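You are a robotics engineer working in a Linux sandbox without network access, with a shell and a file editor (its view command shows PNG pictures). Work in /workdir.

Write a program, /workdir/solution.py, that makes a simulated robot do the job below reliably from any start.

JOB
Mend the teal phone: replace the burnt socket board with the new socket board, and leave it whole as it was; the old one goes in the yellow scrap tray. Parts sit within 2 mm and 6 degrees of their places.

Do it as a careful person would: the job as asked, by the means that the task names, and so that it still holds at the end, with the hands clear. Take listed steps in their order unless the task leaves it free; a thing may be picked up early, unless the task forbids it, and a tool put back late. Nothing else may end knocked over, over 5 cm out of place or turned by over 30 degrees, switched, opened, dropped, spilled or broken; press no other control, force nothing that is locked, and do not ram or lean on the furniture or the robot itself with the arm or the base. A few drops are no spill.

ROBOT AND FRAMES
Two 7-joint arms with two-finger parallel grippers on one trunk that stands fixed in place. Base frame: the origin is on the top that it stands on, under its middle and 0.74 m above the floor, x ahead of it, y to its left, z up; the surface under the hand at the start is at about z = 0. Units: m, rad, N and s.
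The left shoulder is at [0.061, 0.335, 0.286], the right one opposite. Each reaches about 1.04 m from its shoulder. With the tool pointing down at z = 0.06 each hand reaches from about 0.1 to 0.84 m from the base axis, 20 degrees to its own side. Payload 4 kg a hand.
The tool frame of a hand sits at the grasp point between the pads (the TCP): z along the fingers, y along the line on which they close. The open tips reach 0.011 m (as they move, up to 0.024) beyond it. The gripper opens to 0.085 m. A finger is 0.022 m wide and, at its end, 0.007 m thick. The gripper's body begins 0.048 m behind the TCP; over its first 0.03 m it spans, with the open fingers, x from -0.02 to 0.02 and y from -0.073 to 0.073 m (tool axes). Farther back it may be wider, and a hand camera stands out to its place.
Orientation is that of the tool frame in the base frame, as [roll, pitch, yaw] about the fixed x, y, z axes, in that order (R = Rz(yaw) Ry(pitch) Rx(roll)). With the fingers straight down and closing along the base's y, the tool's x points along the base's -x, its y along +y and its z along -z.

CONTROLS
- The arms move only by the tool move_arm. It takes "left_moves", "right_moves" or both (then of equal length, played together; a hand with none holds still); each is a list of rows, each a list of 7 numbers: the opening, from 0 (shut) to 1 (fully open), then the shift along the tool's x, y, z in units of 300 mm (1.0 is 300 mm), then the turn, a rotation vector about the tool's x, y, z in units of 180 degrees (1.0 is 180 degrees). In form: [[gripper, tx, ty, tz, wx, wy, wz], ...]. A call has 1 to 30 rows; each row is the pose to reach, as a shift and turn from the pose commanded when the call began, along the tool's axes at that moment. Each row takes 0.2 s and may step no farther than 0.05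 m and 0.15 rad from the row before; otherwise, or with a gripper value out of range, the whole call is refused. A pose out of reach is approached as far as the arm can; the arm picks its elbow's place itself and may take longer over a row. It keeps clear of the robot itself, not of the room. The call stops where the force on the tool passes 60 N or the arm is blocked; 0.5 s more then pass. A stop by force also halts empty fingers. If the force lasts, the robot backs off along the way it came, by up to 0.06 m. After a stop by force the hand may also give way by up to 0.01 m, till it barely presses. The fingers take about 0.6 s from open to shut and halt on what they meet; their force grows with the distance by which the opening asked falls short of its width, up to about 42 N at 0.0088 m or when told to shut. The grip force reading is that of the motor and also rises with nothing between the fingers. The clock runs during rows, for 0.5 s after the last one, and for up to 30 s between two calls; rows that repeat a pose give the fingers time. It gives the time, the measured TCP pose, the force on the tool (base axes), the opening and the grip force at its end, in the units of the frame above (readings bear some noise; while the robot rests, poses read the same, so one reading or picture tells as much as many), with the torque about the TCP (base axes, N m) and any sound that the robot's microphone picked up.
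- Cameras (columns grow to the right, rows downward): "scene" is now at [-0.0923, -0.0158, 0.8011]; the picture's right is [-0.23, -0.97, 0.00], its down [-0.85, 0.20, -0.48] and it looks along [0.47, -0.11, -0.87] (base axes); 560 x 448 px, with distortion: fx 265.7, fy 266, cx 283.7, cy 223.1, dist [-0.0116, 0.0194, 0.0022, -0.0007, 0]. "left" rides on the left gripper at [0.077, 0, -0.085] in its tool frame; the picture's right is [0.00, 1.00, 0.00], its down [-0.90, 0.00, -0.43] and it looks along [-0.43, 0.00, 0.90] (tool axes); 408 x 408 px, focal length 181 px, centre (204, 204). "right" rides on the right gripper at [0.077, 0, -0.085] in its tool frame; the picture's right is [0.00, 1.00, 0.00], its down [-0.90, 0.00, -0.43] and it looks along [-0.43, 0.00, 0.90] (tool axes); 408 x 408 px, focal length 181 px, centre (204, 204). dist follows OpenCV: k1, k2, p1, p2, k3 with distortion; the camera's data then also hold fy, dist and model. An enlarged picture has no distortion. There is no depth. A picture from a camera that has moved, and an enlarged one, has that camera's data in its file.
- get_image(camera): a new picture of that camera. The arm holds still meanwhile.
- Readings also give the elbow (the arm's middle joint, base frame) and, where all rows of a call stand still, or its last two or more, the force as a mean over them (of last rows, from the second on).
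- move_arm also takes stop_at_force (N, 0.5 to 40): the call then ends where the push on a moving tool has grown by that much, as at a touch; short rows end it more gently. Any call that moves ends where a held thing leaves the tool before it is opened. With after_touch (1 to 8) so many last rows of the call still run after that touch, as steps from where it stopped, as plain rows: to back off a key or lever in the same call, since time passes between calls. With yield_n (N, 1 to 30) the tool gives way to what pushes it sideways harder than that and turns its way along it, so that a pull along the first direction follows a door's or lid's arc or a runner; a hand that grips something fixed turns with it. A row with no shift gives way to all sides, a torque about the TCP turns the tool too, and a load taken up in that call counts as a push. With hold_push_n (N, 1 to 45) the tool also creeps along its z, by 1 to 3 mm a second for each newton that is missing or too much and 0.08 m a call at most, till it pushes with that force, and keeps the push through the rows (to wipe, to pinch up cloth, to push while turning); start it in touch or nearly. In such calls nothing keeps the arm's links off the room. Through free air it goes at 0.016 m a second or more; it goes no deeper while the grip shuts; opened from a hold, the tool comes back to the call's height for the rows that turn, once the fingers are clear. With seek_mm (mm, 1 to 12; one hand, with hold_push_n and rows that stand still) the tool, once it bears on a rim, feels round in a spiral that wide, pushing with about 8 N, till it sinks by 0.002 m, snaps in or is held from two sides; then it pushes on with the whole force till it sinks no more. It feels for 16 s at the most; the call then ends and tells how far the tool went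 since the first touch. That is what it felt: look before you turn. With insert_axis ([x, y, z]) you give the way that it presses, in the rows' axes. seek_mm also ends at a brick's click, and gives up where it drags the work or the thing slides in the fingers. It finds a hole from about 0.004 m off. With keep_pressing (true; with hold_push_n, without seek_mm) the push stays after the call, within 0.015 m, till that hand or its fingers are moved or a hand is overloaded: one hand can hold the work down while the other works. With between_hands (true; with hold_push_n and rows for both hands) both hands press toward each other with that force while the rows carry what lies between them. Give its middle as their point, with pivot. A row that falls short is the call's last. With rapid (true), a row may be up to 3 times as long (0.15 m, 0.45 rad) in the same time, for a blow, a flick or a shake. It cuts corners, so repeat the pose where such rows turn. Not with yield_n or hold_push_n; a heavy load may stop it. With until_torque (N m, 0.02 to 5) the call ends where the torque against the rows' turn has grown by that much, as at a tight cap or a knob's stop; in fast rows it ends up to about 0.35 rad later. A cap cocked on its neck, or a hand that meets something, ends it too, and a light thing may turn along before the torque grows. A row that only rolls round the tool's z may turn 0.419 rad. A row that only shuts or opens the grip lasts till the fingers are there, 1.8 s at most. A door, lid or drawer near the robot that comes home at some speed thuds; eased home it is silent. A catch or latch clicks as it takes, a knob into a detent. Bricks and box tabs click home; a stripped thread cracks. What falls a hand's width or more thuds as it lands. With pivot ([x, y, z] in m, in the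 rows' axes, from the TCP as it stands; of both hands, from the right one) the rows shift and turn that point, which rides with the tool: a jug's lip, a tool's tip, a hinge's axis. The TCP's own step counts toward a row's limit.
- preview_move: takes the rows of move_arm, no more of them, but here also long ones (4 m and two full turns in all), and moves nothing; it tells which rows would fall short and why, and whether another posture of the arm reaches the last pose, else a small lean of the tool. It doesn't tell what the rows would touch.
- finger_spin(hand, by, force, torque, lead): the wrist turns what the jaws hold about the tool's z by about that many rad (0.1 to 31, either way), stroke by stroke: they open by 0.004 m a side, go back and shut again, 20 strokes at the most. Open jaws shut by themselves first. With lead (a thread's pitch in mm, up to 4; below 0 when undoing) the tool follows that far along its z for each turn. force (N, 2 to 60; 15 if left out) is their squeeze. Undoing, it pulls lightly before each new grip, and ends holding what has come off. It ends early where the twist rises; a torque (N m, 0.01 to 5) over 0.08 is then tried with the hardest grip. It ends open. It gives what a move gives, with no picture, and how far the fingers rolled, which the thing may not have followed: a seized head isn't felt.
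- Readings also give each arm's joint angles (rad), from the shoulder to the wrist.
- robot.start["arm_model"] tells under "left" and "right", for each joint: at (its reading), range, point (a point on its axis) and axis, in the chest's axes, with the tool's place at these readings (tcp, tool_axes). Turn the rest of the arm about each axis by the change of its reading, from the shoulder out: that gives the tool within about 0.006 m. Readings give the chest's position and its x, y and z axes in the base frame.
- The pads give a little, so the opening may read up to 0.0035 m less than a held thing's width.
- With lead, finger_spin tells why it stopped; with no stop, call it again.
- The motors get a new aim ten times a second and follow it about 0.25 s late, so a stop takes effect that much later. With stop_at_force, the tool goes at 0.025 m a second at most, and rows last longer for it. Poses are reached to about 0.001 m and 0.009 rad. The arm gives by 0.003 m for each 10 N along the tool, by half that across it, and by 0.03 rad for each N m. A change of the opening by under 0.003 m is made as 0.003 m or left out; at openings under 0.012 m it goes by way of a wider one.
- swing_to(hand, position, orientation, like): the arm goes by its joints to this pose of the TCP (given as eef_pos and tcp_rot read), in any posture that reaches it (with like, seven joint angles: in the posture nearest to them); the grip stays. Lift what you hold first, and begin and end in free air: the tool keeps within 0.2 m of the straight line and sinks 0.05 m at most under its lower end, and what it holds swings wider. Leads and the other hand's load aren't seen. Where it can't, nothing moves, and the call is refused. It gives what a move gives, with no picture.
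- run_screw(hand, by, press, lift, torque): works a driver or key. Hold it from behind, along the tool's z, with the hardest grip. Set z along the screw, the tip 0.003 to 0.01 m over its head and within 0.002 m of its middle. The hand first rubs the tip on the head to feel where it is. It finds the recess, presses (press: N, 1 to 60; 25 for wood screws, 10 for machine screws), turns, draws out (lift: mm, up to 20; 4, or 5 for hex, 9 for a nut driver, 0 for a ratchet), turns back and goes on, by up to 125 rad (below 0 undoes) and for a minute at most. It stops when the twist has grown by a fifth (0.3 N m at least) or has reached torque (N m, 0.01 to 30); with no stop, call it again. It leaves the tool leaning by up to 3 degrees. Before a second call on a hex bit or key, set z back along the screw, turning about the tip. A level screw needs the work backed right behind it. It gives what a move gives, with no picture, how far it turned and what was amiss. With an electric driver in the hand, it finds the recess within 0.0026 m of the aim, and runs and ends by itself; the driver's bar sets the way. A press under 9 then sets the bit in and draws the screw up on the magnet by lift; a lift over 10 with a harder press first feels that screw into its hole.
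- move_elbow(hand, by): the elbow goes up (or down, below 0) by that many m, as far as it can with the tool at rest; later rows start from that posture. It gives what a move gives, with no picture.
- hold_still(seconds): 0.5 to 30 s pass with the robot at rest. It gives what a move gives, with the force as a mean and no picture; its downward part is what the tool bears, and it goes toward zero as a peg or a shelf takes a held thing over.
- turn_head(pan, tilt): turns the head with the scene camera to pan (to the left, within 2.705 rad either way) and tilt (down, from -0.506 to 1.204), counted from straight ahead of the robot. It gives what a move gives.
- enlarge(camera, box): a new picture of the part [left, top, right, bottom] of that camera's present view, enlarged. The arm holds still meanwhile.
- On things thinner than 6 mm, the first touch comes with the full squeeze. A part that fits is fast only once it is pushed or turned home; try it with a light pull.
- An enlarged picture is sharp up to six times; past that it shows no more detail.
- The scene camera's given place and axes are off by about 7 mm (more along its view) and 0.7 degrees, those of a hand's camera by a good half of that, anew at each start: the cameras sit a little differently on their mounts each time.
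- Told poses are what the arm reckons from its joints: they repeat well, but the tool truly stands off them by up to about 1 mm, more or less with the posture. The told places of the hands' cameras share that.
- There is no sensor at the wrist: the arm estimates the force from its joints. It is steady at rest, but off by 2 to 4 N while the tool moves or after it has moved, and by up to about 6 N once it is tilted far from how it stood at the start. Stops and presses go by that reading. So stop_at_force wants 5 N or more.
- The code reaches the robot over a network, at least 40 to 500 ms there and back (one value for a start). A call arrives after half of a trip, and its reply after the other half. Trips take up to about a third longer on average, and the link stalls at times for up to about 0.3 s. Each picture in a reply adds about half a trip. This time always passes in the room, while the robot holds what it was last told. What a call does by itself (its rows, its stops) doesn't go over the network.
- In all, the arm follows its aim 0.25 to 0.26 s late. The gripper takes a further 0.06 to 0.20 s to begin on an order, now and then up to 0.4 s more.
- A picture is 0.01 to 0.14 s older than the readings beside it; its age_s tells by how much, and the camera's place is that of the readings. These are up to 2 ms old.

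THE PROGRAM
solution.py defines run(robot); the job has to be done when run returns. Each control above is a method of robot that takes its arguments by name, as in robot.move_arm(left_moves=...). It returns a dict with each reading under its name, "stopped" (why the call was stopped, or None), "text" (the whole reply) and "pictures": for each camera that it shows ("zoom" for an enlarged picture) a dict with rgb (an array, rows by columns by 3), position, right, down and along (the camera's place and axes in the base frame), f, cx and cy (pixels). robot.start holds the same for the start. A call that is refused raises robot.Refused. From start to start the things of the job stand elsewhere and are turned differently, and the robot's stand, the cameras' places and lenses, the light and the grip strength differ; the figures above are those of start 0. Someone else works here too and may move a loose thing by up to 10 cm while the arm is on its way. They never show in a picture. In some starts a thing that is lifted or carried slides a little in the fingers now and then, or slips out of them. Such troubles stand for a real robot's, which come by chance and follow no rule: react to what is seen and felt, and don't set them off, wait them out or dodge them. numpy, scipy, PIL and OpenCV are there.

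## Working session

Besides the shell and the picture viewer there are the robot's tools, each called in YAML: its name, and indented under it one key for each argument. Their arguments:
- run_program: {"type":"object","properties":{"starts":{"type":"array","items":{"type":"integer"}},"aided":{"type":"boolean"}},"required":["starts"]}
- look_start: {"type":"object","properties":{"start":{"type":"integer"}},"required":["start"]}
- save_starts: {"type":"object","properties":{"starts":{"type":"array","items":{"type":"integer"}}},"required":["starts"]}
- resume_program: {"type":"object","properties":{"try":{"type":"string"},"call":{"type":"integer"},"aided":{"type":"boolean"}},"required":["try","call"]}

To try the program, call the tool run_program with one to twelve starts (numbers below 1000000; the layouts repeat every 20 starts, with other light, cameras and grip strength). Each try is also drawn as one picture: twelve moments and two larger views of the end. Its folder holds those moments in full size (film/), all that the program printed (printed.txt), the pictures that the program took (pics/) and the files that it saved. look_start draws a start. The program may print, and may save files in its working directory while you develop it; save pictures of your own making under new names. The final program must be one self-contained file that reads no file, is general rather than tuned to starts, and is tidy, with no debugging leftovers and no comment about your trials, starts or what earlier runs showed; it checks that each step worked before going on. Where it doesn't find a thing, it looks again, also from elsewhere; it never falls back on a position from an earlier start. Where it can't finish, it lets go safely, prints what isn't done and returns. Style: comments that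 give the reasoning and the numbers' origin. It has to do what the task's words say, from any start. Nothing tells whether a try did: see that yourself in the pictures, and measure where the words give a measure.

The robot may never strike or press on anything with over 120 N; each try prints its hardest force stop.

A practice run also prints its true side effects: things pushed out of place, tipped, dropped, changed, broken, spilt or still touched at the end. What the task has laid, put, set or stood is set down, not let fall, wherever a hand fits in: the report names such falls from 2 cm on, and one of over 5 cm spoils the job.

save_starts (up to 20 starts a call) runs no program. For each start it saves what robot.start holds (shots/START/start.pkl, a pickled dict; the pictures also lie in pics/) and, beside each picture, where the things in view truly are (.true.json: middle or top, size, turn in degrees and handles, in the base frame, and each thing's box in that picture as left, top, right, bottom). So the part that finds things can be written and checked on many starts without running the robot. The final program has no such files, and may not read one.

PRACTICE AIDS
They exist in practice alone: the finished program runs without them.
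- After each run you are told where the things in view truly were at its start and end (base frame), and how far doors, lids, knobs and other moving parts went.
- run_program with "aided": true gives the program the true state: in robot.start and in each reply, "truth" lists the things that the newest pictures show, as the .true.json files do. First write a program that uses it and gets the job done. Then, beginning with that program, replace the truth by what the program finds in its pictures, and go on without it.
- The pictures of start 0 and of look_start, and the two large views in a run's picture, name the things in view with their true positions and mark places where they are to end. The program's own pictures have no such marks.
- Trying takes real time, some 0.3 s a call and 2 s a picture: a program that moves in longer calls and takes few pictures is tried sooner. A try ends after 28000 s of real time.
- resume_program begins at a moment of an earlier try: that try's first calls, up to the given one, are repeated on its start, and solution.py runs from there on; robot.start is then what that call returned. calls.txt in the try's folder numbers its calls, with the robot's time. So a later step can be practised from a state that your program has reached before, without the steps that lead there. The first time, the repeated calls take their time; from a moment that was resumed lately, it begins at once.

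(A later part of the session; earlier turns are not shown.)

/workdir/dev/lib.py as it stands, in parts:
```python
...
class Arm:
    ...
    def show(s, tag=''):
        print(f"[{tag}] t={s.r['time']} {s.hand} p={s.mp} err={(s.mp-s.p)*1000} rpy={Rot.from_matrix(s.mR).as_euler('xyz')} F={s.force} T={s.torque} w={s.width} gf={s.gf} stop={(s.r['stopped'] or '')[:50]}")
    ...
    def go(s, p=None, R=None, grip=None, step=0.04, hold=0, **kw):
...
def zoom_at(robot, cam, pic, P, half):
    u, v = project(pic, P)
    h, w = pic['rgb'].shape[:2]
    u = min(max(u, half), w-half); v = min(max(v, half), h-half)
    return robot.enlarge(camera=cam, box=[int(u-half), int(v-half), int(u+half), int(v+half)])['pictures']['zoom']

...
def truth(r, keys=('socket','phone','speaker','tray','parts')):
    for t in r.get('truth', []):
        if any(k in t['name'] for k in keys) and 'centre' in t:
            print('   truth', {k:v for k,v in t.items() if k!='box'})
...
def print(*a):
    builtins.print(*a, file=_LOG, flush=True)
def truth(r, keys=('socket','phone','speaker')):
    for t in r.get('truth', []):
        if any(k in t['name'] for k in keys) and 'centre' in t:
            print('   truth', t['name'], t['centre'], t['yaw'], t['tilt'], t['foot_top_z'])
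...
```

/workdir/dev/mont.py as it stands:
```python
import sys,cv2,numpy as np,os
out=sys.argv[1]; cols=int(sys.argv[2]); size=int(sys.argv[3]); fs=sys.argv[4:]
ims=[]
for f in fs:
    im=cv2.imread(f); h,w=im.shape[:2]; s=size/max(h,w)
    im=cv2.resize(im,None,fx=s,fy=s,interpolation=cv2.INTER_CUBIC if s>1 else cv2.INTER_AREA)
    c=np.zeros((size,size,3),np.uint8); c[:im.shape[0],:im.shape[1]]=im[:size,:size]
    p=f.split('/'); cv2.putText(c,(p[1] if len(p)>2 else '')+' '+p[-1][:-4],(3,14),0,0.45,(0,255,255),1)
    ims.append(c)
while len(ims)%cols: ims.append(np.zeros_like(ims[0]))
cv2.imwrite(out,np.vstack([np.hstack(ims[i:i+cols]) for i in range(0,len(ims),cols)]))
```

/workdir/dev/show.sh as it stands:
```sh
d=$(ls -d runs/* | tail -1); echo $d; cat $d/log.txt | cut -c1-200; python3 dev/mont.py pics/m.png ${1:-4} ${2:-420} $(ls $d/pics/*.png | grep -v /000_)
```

View /workdir/pics/m.png

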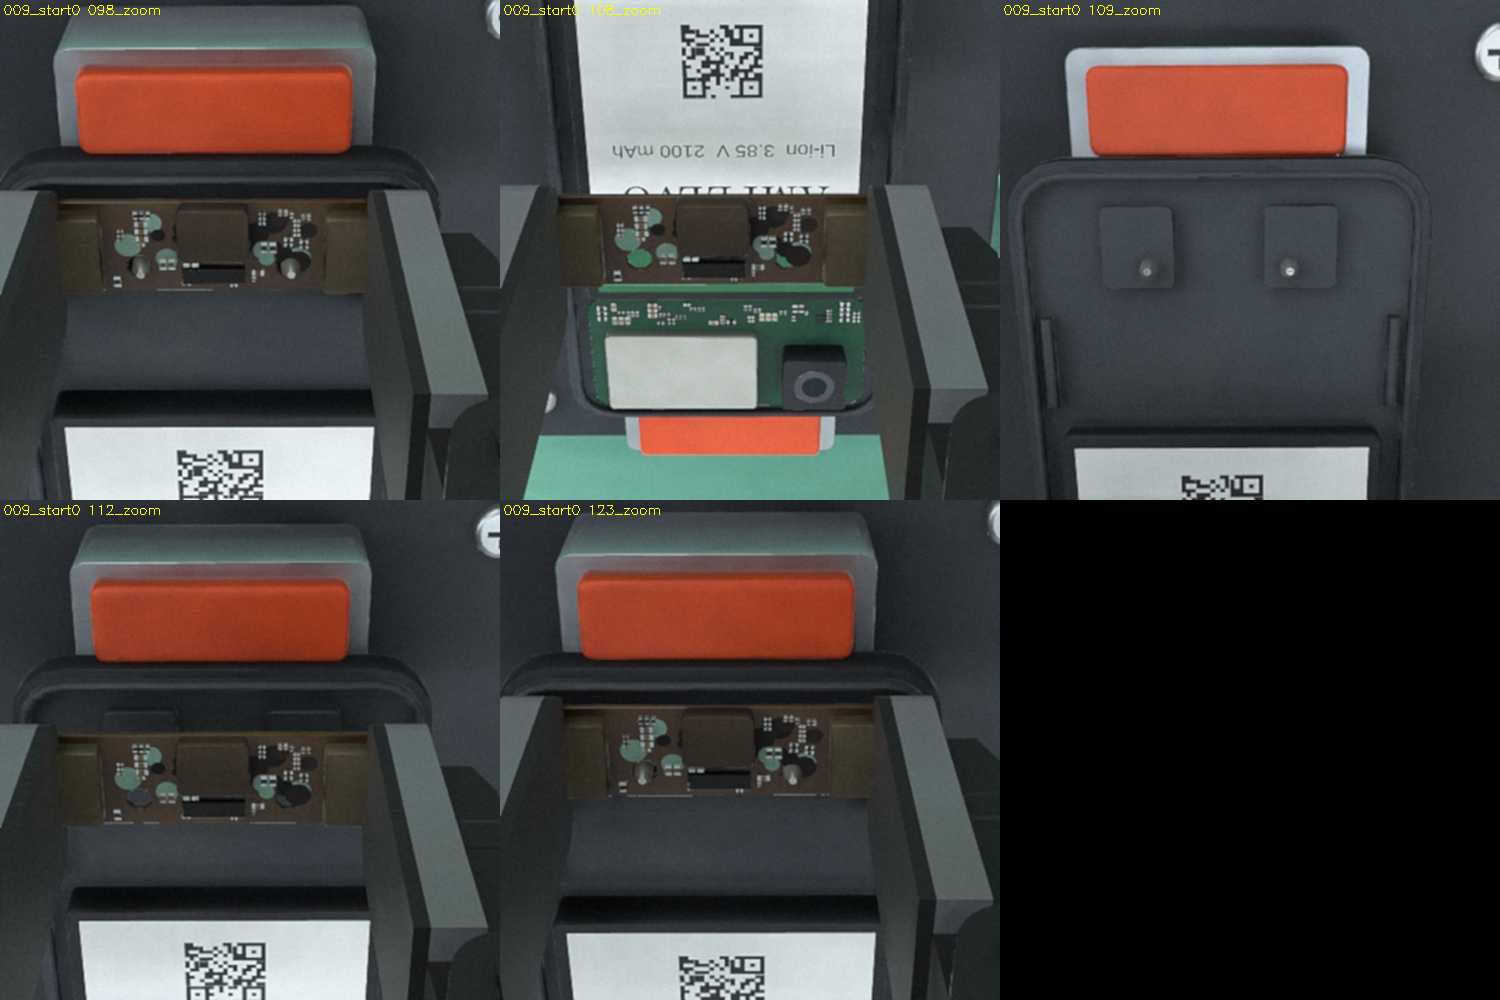

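```bash
cd /workdir; cat >> dev/lib.py <<'EOF'
def _show(s, tag=''):
    heard=[l for l in s.r['text'].split('\n') if not l.startswith(('left','right','chest','head pan','time','stopped in row'))]
    print(f"[{tag}] p={np.round(s.mp*1000,1)} e={np.round((s.mp-s.p)*1000,1)} F={s.force} T={s.torque} w={s.width*1000:.1f} gf={s.gf} {'STOP' if s.r['stopped'] else ''} {heard or ''}")
Arm.show=_show
EOF
cat > dev/t8.py <<'EOF'
def run(robot):
    L, A = Arm(robot,'left'), Arm(robot,'right')
    A.grip=0.028/0.085
    A.p = A.p-[0,0,0.007]
    P=np.array([0.223,-0.0403,0.052])
    for d in ([0.8,0],[-0.8,0],[1.4,0],[-1.4,0],[0,1.0],[0,-1.0],[0,1.6],[2.2,0]):
        D=np.array(d+[0])/1000
        A.go([A.p[0],A.p[1],0.058]); A.go(P+D+[0,0,0.004]); A.show(f'above {d}')
        A.go(P+D-[0,0,0.002], step=0.001); A.show('  push')
    r = robot.get_image(camera='right'); truth(r); pic=r['pictures']['right']
    zoom_at(robot,'right',pic,[0.223,-0.04,0.03],45)
    A.go([A.p[0],A.p[1],0.058]); A.go(P+[0,0,0.004]); A.go(P, step=0.001); A.show('seat')
    A.go(grip=0.047/0.085); A.show('open')
    A.go(P+[0,0,0.03], grip=0.056/0.085)
    r = robot.get_image(camera='right'); truth(r)
    Q=np.array([0.215,-0.13,0.0245])
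    A.go(Q+[0,0,0.06]); A.go(Q+[0,0,0.005]); A.go(Q,step=0.002); A.show('at spk')
    A.go(grip=0.034/0.085); A.show('grip')
    A.go(Q+[0,0,0.04])
    S=np.array([0.234,-0.04,0.0515])
    A.go(S+[0,0,0.012]); A.show('above')
    r = robot.get_image(camera='right'); truth(r); pic=r['pictures']['right']
    zoom_at(robot,'right',pic,[0.232,-0.04,0.035],50)
    A.go(S+[0,0,0.004]); A.show('above')
    for k in range(7):
        A.go(A.p-[0,0,0.002]); A.show('push')
    r = robot.get_image(camera='right'); truth(r); pic=r['pictures']['right']
    zoom_at(robot,'right',pic,[0.232,-0.04,0.035],50)
    A.go([A.p[0],A.p[1],A.mp[2]]); A.show('relax')
    for k in range(7):
        A.go(A.p+[0,0,0.0015]); A.show('pull')
EOF
cat dev/lib.py dev/t8.py > solution.py
```

```text
(no output)
```

resume_program:
  try: "009_start0"
  call: 103
  aided: true

```text
start 0: the program ran to its end; ended at 146 s after 58 calls; force stops 0; side effects: fix speaker is still touched; picture: runs/010_start0/film.png
truly, at the start (base frame, m): new socket board middle [0.163, 0.103, 0.015], turned -63.0 degrees; teal phone back middle [0.274, -0.04, 0.031], turned -90.0 degrees; yellow scrap tray top [0.305, -0.197, 0.004], turned -84.0 degrees; pencil middle [0.599, 0.236, 0.089], turned -9.0 degrees; pen middle [0.613, 0.208, 0.075], turned 49.0 degrees; leaflet middle [0.512, -0.064, 0.133], turned -78.0 degrees; blue metal sleeve middle [0.381, 0.285, 0.043], turned -90.0 degrees; pen middle [0.639, 0.204, 0.075], turned 111.0 degrees; purple round cell middle [0.304, 0.241, 0.037], turned -90.0 degrees; marker pen middle [0.627, 0.247, 0.072], turned 37.0 degrees; pencil middle [0.662, 0.225, 0.089], turned 170.0 degrees; pen middle [0.649, 0.252, 0.075], turned -132.0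 degrees; purple round cell middle [0.304, 0.273, 0.037], turned -90.0 degrees; pot of pens middle [0.63, 0.231, 0.049], turned -70.0 degrees; purple round cell middle [0.304, 0.305, 0.037], turned -90.0 degrees; yellow scrap tray middle [0.305, -0.197, 0.011], turned -84.0 degrees
truly, at the end (base frame, m): new socket board middle [0.163, 0.103, 0.015], turned -63.0 degrees; loudspeaker module middle [0.232, -0.04, 0.041], turned -90.0 degrees; teal phone back middle [0.3, 0.099, 0.004], turned -90.0 degrees; burnt socket board middle [0.223, -0.04, 0.03], turned -90.0 degrees; yellow scrap tray top [0.305, -0.197, 0.004], turned -84.0 degrees; small parts board middle [0.163, 0.103, 0.007], turned -63.0 degrees; yellow scrap tray middle [0.305, -0.197, 0.011], turned -84.0 degrees; orange dust cap middle [0.234, 0.22, 0.005], turned -90.0 degrees; leaflet middle [0.512, -0.064, 0.133], turned -78.0 degrees; orange dust cap middle [0.179, 0.22, 0.005], turned -90.0 degrees; purple round cell middle [0.304, 0.241, 0.037], turned -90.0 degrees; purple round cell middle [0.304, 0.369, 0.037], turned -90.0 degrees; purple round cell middle [0.304, 0.337, 0.037], turned -90.0 degrees; blue metal sleeve middle [0.381, 0.285, 0.043], turned -90.0 degrees; purple round cell middle [0.304, 0.305, 0.037], turned -90.0 degrees; purple round cell middle [0.304, 0.273, 0.037], turned -90.0 degrees
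```

```bash
cd /workdir; bash dev/show.sh; d=$(ls -d runs/* | tail -1); python3 dev/mont.py pics/m.png 3 450 $(ls $d/pics/*zoom.png | tail -3); tail -1 $d/calls.txt
```

```text
runs/010_start0
[above [0.8, 0]] p=[223.2 -40.4  56.2] e=[-0.6 -0.1  0.2] F=[-0.5  2.2 -0.9] T=[-0.39 -0.06 -0.02] w=39.9 gf=41.5  
[  push] p=[223.6 -40.1  52. ] e=[-0.2  0.2  2. ] F=[0.8 2.  4.5] T=[-0.25  0.04  0.05] w=39.9 gf=42.0  
[above [-0.8, 0]] p=[221.8 -40.9  55.9] e=[-0.4 -0.6 -0.1] F=[ 0.6  0.4 -2.3] T=[-0.05  0.05 -0.04] w=39.9 gf=41.7  
[  push] p=[222.9 -40.2  52.3] e=[0.7 0.1 2.3] F=[2.9 1.3 3.2] T=[-0.11 -0.01  0.05] w=39.9 gf=41.7  
[above [1.4, 0]] p=[224.2 -40.5  55.9] e=[-0.2 -0.2 -0.1] F=[ 0.   0.6 -1.8] T=[-0.1  -0.02  0.  ] w=39.9 gf=41.6  
[  push] p=[223.7 -40.3  52.1] e=[-0.7  0.   2.1] F=[-2.8  1.   6.9] T=[-0.27 -0.08  0.02] w=39.9 gf=41.7  
[above [-1.4, 0]] p=[221.2 -41.   55.6] e=[-0.4 -0.7 -0.4] F=[-0.4  1.7 -0.3] T=[-0.13 -0.18  0.04] w=39.9 gf=41.5  
[  push] p=[221.3 -40.8  54.9] e=[-0.3 -0.5  4.9] F=[-1.1 -1.9 15.6] T=[-0.17 -0.13  0.07] w=39.9 gf=41.7  
[above [0, 1.0]] p=[222.7 -39.9  55.8] e=[-0.3 -0.6 -0.2] F=[-0.6  1.9 -1.4] T=[-0.22 -0.23 -0.05] w=39.9 gf=41.6  
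[  push] p=[223.1 -39.8  52.2] e=[ 0.1 -0.5  2.2] F=[-1.   1.5  3.8] T=[-0.35 -0.1   0.04] w=39.9 gf=42.1  
[above [0, -1.0]] p=[222.1 -41.4  56.1] e=[-0.9 -0.1  0.1] F=[-0.6  2.  -1.6] T=[-0.17 -0.05 -0.02] w=39.9 gf=41.7  
[  push] p=[223.1 -40.4  52.1] e=[0.1 0.9 2.1] F=[1.1 3.5 3.5] T=[-0.22  0.    0.04] w=39.9 gf=41.7  
[above [0, 1.6]] p=[222.8 -39.1  56.2] e=[-0.2 -0.4  0.2] F=[ 1.1  2.2 -1.4] T=[-0.24  0.08  0.03] w=39.9 gf=41.9  
[  push] p=[223.1 -39.5  52.2] e=[ 0.1 -0.8  2.2] F=[ 2.5 -1.2  5. ] T=[-0.43  0.17  0.04] w=39.9 gf=41.8  
[above [2.2, 0]] p=[225.3 -40.1  55.8] e=[ 0.1  0.2 -0.2] F=[-0.2  1.9 -2.8] T=[-0.22 -0.07  0.  ] w=39.9 gf=42.0  
[  push] p=[225.  -40.3  54.9] e=[-0.2  0.   4.9] F=[-1.6 -0.2 10.6] T=[-0.38 -0.01  0.11] w=39.9 gf=41.8  
   truth new socket board [0.163, 0.103, 0.015] -63.0 0 [0.013, 0.016]
   truth loudspeaker module [0.213, -0.13, 0.003] -90.0 0 [0.0, 0.006]
   truth teal phone back [0.3, 0.099, 0.004] -90.0 0 [0.0, 0.008]
   truth burnt socket board [0.225, -0.04, 0.033] -90.0 0 [0.032, 0.035]
[seat] p=[222.9 -40.2  52.1] e=[-0.1  0.1  0.1] F=[-0.1  2.3 -1.3] T=[-0.31 -0.04  0.  ] w=39.9 gf=41.9  
[open] p=[222.9 -40.2  52. ] e=[-0.1  0.1  0. ] F=[-0.1  2.1 -1.3] T=[-0.27 -0.11 -0.01] w=47.3 gf=0.2  
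   truth new socket board [0.163, 0.103, 0.015] -63.0 0 [0.013, 0.016]
   truth loudspeaker module [0.213, -0.13, 0.003] -90.0 0 [0.0, 0.006]
   truth teal phone back [0.3, 0.099, 0.004] -90.0 0 [0.0, 0.008]
   truth burnt socket board [0.223, -0.04, 0.03] -90.0 0 [0.029, 0.032]
[at spk] p=[ 214.7 -130.5   24.3] e=[-0.3 -0.5 -0.2] F=[-0.1  2.  -1.1] T=[-0.26 -0.09  0.05] w=56.3 gf=0.0  
[grip] p=[ 214.8 -130.5   24.5] e=[-0.2 -0.5  0. ] F=[ 0.   1.7 -0.7] T=[-0.23 -0.05  0.07] w=45.8 gf=42.3  
[above] p=[233.7 -39.3  63.5] e=[-0.3  0.7  0. ] F=[-0.4 -0.1 -1.3] T=[ 0.11 -0.1   0.  ] w=45.8 gf=42.0  
   truth new socket board [0.163, 0.103, 0.015] -63.0 0 [0.013, 0.016]
   truth loudspeaker module [0.232, -0.04, 0.042] -90.0 0 [0.039, 0.045]
   truth teal phone back [0.3, 0.099, 0.004] -90.0 0 [0.0, 0.008]
   truth burnt socket board [0.223, -0.04, 0.03] -90.0 0 [0.029, 0.032]
[above] p=[233.4 -40.7  55.3] e=[-0.6 -0.7 -0.2] F=[ 0.2  1.5 -1.1] T=[-0.19  0.01  0.03] w=45.8 gf=41.4  
[push] p=[233.5 -40.5  53. ] e=[-0.5 -0.5 -0.5] F=[-0.6  1.7 -1.4] T=[-0.09 -0.1   0.02] w=45.8 gf=41.3  
[push] p=[233.6 -40.   52.6] e=[-0.4  0.   1.1] F=[-0.7  1.3  1.2] T=[-0.17 -0.17  0.12] w=45.8 gf=41.9  
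[push] p=[233.7 -39.8  52.6] e=[-0.3  0.2  3.1] F=[-1.6  0.2  6.3] T=[-0.23 -0.21  0.12] w=45.8 gf=41.5  
[push] p=[233.7 -39.6  52.5] e=[-0.3  0.4  5. ] F=[-2.1 -1.  11.8] T=[-0.23 -0.19  0.11] w=45.8 gf=42.2  
[push] p=[233.6 -39.7  52.4] e=[-0.4  0.3  6.9] F=[-2.1 -0.4 16.6] T=[-0.23 -0.24  0.1 ] w=45.8 gf=41.8  
[push] p=[233.2 -40.2  51.4] e=[-0.8 -0.2  7.9] F=[-2.8 -2.  20.4] T=[-0.15 -0.09  0.04] w=45.8 gf=41.5  ['heard: snap']
[push] p=[233.2 -40.2  51.4] e=[-0.8 -0.2  9.9] F=[-4.8 -3.6 25.9] T=[-0.15 -0.06  0.  ] w=45.8 gf=41.7  
   truth new socket board [0.163, 0.103, 0.015] -63.0 0 [0.013, 0.016]
   truth loudspeaker module [0.232, -0.04, 0.03] -90.0 0 [0.027, 0.033]
   truth teal phone back [0.3, 0.099, 0.004] -90.0 0 [0.0, 0.008]
   truth burnt socket board [0.223, -0.04, 0.03] -90.0 0 [0.029, 0.032]
[relax] p=[233.3 -40.2  51.4] e=[-0.7 -0.2  0. ] F=[-0.6  1.  -1.6] T=[-0.07 -0.11  0.09] w=45.8 gf=41.8  
[pull] p=[233.3 -40.2  51.5] e=[-0.7 -0.2 -1.4] F=[-0.4  1.3 -4.8] T=[-0.04 -0.11  0.07] w=45.8 gf=41.9  
[pull] p=[233.3 -40.2  51.5] e=[-0.7 -0.2 -2.9] F=[ -0.1   2.2 -11.1] T=[-0.04 -0.09  0.09] w=45.8 gf=41.8  
[pull] p=[233.3 -40.2  51.5] e=[-0.7 -0.2 -4.4] F=[  0.1   2.4 -15.1] T=[-0.04 -0.04  0.09] w=45.8 gf=41.3  
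[pull] p=[233.7 -39.7  57.5] e=[-0.3  0.3  0.1] F=[-0.3  1.5 -1.9] T=[-0.3  -0.06 -0.09] w=45.8 gf=41.4  ['heard: pop']
[pull] p=[233.9 -39.7  58.5] e=[-0.1  0.3 -0.4] F=[-0.2  1.3 -2.3] T=[-0.19 -0.06 -0.05] w=45.8 gf=41.6  
[pull] p=[233.4 -40.   59.7] e=[-0.6  0.  -0.7] F=[-0.3  2.3 -2.1] T=[-0.39  0.01 -0.11] w=45.8 gf=42.1  
[pull] p=[233.5 -40.2  62. ] e=[-0.5 -0.2  0.1] F=[-0.3  2.1 -1.6] T=[-0.32 -0.14 -0.16] w=45.8 gf=41.8  
161 145.6 s move_arm
```

View /workdir/pics/m.png

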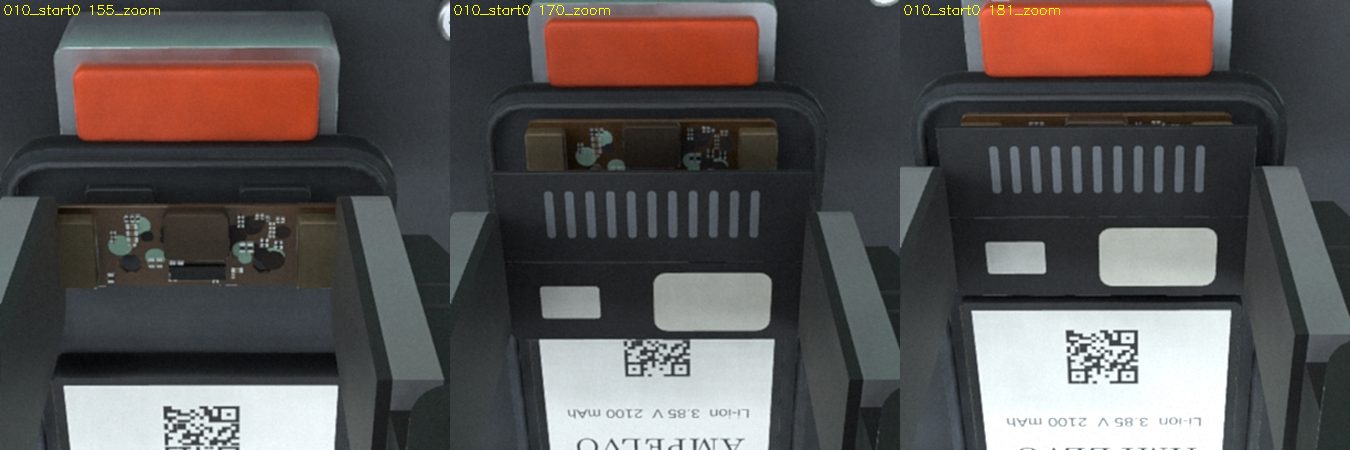

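```bash
cd /workdir; cat > dev/t9.py <<'EOF'
def run(robot):
    L, A = Arm(robot,'left'), Arm(robot,'right')
    A.grip=0.034/0.085
    P=np.array([0.2337,-0.0402,0.0525])
    for d in ([1.0,0],[2,0],[-1.0,0],[-2,0],[0,1.0],[0,-2.0]):
        D=np.array(d+[0])/1000
        A.go([A.p[0],A.p[1],0.061]); A.go(P+D+[0,0,0.007]); A.show(f'above {d}')
        A.go(P+D-[0,0,0.002], step=0.001); A.show('  push')
    A.go([A.p[0],A.p[1],0.061]); A.go(P+[0,0,0.007]); A.go(P-[0,0,0.011], step=0.002); A.show('press')
    A.go([A.p[0],A.p[1],A.mp[2]]); A.show('relax')
    A.go(grip=0.054/0.085); A.show('open')
    A.go(P+[0,0,0.03], grip=0.072/0.085)
    Q=np.array([0.30,0.099,0.021])
    A.go(Q+[0,0,0.06]); A.go(Q+[0,0,0.005]); A.go(Q,step=0.002); A.show('at back')
    A.go(grip=0.045/0.085); A.show('grip')
    A.go(Q+[0,0,0.04])
    P=np.array([0.274,-0.04,0.048])
    A.go(P+[0,0,0.012]); A.show('above')
    r = robot.get_image(camera='right'); truth(r)
    for d in ([0,0],[1.0,0],[2,0],[-1.0,0],[-2,0],[0,1.0],[0,-2.0]):
        D=np.array(d+[0])/1000
        A.go([A.p[0],A.p[1],0.058]); A.go(P+D+[0,0,0.008]); A.show(f'above {d}')
        A.go(P+D-[0,0,0.001], step=0.001); A.show('  push')
    A.go([A.p[0],A.p[1],0.058]); A.go(P+[0,0,0.008]); A.go(P, step=0.001); A.show('seat')
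    for k in range(7):
        A.go(A.p-[0,0,0.002]); A.show('push')
    r = robot.get_image(camera='right'); truth(r)
    A.go([A.p[0],A.p[1],A.mp[2]]); A.show('relax')
    for k in range(2):
        A.go(A.p+[0,0,0.0012]); A.show('pull')
    A.go([A.p[0],A.p[1],A.mp[2]]); A.show('relax')
    A.go(grip=0.07/0.085); A.show('open')
    A.go(P+[0,0,0.08])
    r = robot.get_image(camera='right'); truth(r)
EOF
cat dev/lib.py dev/t9.py > solution.py
```

```text
(no output)
```

resume_program:
  try: "010_start0"
  call: 161
  aided: true

```text
start 0: the program ran to its end; ended at 224 s after 70 calls; force stops 0; side effects: none; picture: runs/011_start0/film.png
truly, at the start (base frame, m): new socket board middle [0.163, 0.103, 0.015], turned -63.0 degrees; teal phone back middle [0.274, -0.04, 0.031], turned -90.0 degrees; yellow scrap tray top [0.305, -0.197, 0.004], turned -84.0 degrees; pencil middle [0.599, 0.236, 0.089], turned -9.0 degrees; pen middle [0.613, 0.208, 0.075], turned 49.0 degrees; leaflet middle [0.512, -0.064, 0.133], turned -78.0 degrees; blue metal sleeve middle [0.381, 0.285, 0.043], turned -90.0 degrees; pen middle [0.639, 0.204, 0.075], turned 111.0 degrees; purple round cell middle [0.304, 0.241, 0.037], turned -90.0 degrees; marker pen middle [0.627, 0.247, 0.072], turned 37.0 degrees; pencil middle [0.662, 0.225, 0.089], turned 170.0 degrees; pen middle [0.649, 0.252, 0.075], turned -132.0 degrees; purple round cell middle [0.304, 0.273, 0.037], turned -90.0 degrees; pot of pens middle [0.63, 0.231, 0.049], turned -70.0 degrees; purple round cell middle [0.304, 0.305, 0.037], turned -90.0 degrees; yellow scrap tray middle [0.305, -0.197, 0.011], turned -84.0 degrees
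truly, at the end (base frame, m): new socket board middle [0.163, 0.103, 0.015], turned -63.0 degrees; teal phone back middle [0.274, -0.04, 0.031], turned -90.0 degrees; yellow scrap tray top [0.305, -0.197, 0.004], turned -84.0 degrees; yellow scrap tray middle [0.305, -0.197, 0.011], turned -84.0 degrees; small parts board middle [0.163, 0.103, 0.007], turned -63.0 degrees; leaflet middle [0.512, -0.064, 0.133], turned -78.0 degrees; orange dust cap middle [0.234, 0.22, 0.005], turned -90.0 degrees; purple round cell middle [0.304, 0.241, 0.037], turned -90.0 degrees; purple round cell middle [0.304, 0.369, 0.037], turned -90.0 degrees; orange dust cap middle [0.179, 0.22, 0.005], turned -90.0 degrees; purple round cell middle [0.304, 0.337, 0.037], turned -90.0 degrees; blue metal sleeve middle [0.381, 0.285, 0.043], turned -90.0 degrees; purple round cell middle [0.304, 0.305, 0.037], turned -90.0 degrees; purple round cell middle [0.304, 0.273, 0.037], turned -90.0 degrees; leaflet middle [0.548, 0.5, 0.133], turned -90.0 degrees; black cell holder middle [0.304, 0.305, 0.008], turned -90.0 degrees
```

```bash
cd /workdir; bash dev/show.sh | grep -v 'truth new\|truth burnt' | sed 's/T=\[[^]]*\]//'; python3 -c "
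import cv2,numpy as np
ims=[cv2.resize(cv2.imread(f'shots/{i}/pics/000_scene.png')[60:360,60:460],(400,300)) for i in range(4,20)]
for k,im in enumerate(ims): cv2.putText(im,str(4+k),(5,30),0,1,(0,0,255),2)
cv2.imwrite('pics/ov.png',np.vstack([np.hstack(ims[i:i+4]) for i in range(0,16,4)]))"
```

```text
runs/011_start0
[above [1.0, 0]] p=[234.7 -40.5  59.4] e=[ 0.  -0.3 -0.1] F=[-0.7  1.7 -1.7]  w=45.8 gf=41.6  
[  push] p=[233.8 -40.1  52.7] e=[-0.9  0.1  2.2] F=[-4.   0.6  5.1]  w=45.8 gf=41.7  
[above [2, 0]] p=[235.8 -40.6  60. ] e=[ 0.1 -0.4  0.5] F=[-1.7  1.3 -1.2]  w=45.8 gf=41.8  
[  push] p=[233.9 -40.1  52.5] e=[-1.8  0.1  2. ] F=[-4.6  1.8  5.6]  w=45.8 gf=41.9  
[above [-1.0, 0]] p=[232.5 -39.8  59.3] e=[-0.2  0.4 -0.2] F=[ 0.9  1.5 -0.9]  w=45.8 gf=42.2  
[  push] p=[233.  -40.   52.7] e=[0.3 0.2 2.2] F=[0.2 1.9 4.5]  w=45.8 gf=41.9  
[above [-2, 0]] p=[231.9 -40.2  59.6] e=[0.2 0.  0.1] F=[-0.2  2.3 -1.4]  w=45.8 gf=42.0  
[  push] p=[232.7 -40.1  52.6] e=[1.  0.1 2.1] F=[1.7 2.1 3.2]  w=45.8 gf=41.8  
[above [0, 1.0]] p=[233.4 -39.6  59.3] e=[-0.3 -0.4 -0.2] F=[-1.9  1.6 -0.9]  w=45.8 gf=42.2  
[  push] p=[233.4 -39.7  52.6] e=[-0.3 -0.5  2.1] F=[-1.5 -0.2  5.4]  w=45.8 gf=41.6  
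[above [0, -2.0]] p=[234.2 -42.4  59.5] e=[ 0.5 -0.2  0. ] F=[-1.5  2.6 -1.7]  w=45.8 gf=41.3  
[  push] p=[233.5 -40.6  52.6] e=[-0.2  1.6  2.1] F=[-2.2  3.7  3.5]  w=45.8 gf=41.3  
[press] p=[233.1 -40.1  51.6] e=[-0.6  0.1 10.1] F=[-3.6 -2.7 27.8]  w=45.8 gf=41.6  ['heard: snap']
[relax] p=[233.1 -40.1  51.6] e=[-0.6  0.1  0. ] F=[1.  1.9 0.3]  w=45.8 gf=41.6  
[open] p=[233.1 -40.2  51.5] e=[-0.6  0.  -0.1] F=[ 0.4  1.8 -0.2]  w=53.9 gf=0.1  
[at back] p=[300.   98.9  20.7] e=[ 0.  -0.1 -0.3] F=[ 0.7  1.9 -1.6]  w=72.1 gf=0.0  
[grip] p=[300.   98.9  20.9] e=[ 0.  -0.1 -0.1] F=[ 0.6  1.8 -1. ]  w=58.1 gf=41.3  
[above] p=[273.7 -41.   60.6] e=[-0.3 -1.   0.6] F=[-0.1  3.3 -2.5]  w=58.1 gf=41.7  
   truth loudspeaker module [0.232, -0.04, 0.03] -90.0 0 [0.027, 0.033]
   truth teal phone back [0.273, -0.041, 0.043] -90.0 0 [0.039, 0.047]
[above [0, 0]] p=[273.7 -40.3  55.9] e=[-0.3 -0.3 -0.1] F=[-0.5  3.2 -2.2]  w=58.1 gf=41.8  
[  push] p=[274.  -39.8  49.2] e=[0.  0.2 2.2] F=[-0.4  2.   3.9]  w=58.1 gf=41.6  
[above [1.0, 0]] p=[275.4 -39.9  56.1] e=[0.4 0.1 0.1] F=[-0.5  2.3 -2.4]  w=58.1 gf=41.5  
[  push] p=[275.  -39.7  49.3] e=[0.  0.3 2.3] F=[-0.3  0.6  4. ]  w=58.1 gf=41.8  
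[above [2, 0]] p=[275.7 -40.   55.1] e=[-0.3  0.  -0.9] F=[-1.   1.6 -1.6]  w=58.1 gf=41.7  
[  push] p=[275.  -39.9  49.3] e=[-1.   0.1  2.3] F=[-3.7  2.2  3.9]  w=58.1 gf=41.2  
[above [-1.0, 0]] p=[273.  -40.5  55.8] e=[ 0.  -0.5 -0.2] F=[ 0.6  1.4 -2.2]  w=58.1 gf=42.2  
[  push] p=[273.9 -39.9  49.1] e=[0.9 0.1 2.1] F=[ 3.5 -0.6  4.9]  w=58.1 gf=41.4  
[above [-2, 0]] p=[271.8 -40.2  56.3] e=[-0.2 -0.2  0.3] F=[ 0.8  0.3 -1.7]  w=58.1 gf=41.6  
[  push] p=[273.7 -40.   49.2] e=[1.7 0.  2.2] F=[ 3.5 -0.6  3.7]  w=58.1 gf=41.5  
[above [0, 1.0]] p=[273.9 -38.9  56.3] e=[-0.1  0.1  0.3] F=[ 1.1  2.  -2.6]  w=58.1 gf=42.0  
[  push] p=[274.4 -39.7  49.1] e=[ 0.4 -0.7  2.1] F=[0.9 0.5 3.6]  w=58.1 gf=41.7  
[above [0, -2.0]] p=[274.3 -42.   55.4] e=[ 0.3  0.  -0.6] F=[ 0.8  2.7 -1.5]  w=58.1 gf=41.9  
[  push] p=[274.2 -40.5  49.1] e=[0.2 1.5 2.1] F=[1.  3.5 3.4]  w=58.1 gf=41.3  
[seat] p=[274.  -39.8  49.2] e=[0.  0.2 1.2] F=[-0.4  2.1  2. ]  w=58.1 gf=41.8  
[push] p=[274.1 -39.6  49.1] e=[0.1 0.4 3.1] F=[-0.7  1.1  7.3]  w=58.1 gf=41.5  
[push] p=[274.2 -39.6  49. ] e=[0.2 0.4 5. ] F=[-0.7  1.4 12.1]  w=58.1 gf=42.2  
[push] p=[274.4 -40.1  47.9] e=[ 0.4 -0.1  5.9] F=[-0.9  0.4 15.2]  w=58.1 gf=41.7  ['heard: snap']
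[push] p=[274.4 -40.1  47.9] e=[ 0.4 -0.1  7.9] F=[-2.  -1.2 20.7]  w=58.1 gf=41.7  
[push] p=[274.4 -40.1  47.8] e=[ 0.4 -0.1  9.8] F=[-2.5 -2.2 25.6]  w=58.1 gf=41.9  
[push] p=[274.7 -39.8  46.8] e=[ 0.7  0.2 10.8] F=[-3.3 -2.6 28.1]  w=58.1 gf=41.6  
[push] p=[274.6 -40.   46.2] e=[ 0.6  0.  12.2] F=[-2.  -3.6 31. ]  w=58.1 gf=41.9  
   truth loudspeaker module [0.232, -0.04, 0.03] -90.0 0 [0.027, 0.033]
   truth teal phone back [0.274, -0.04, 0.031] -90.0 0 [0.027, 0.035]
[relax] p=[274.6 -40.1  46.2] e=[ 0.6 -0.1  0. ] F=[ 1.7  4.6 -1.2]  w=58.1 gf=41.8  
[pull] p=[274.7 -40.1  46.2] e=[ 0.7 -0.1 -1.2] F=[ 1.8  2.9 -4.5]  w=58.1 gf=41.8  
[pull] p=[274.7 -40.1  46.2] e=[ 0.7 -0.1 -2.4] F=[ 2.3  3.5 -6.6]  w=58.1 gf=42.1  
[relax] p=[274.7 -40.1  46.2] e=[ 0.7 -0.1  0. ] F=[ 2.   2.4 -1.3]  w=58.1 gf=41.6  
[open] p=[274.1 -40.1  46.3] e=[ 0.1 -0.1  0.1] F=[-0.9  3.3 -1.1]  w=70.0 gf=0.0  
   truth loudspeaker module [0.232, -0.04, 0.03] -90.0 0 [0.027, 0.033]
   truth teal phone back [0.274, -0.04, 0.031] -90.0 0 [0.027, 0.035]
```

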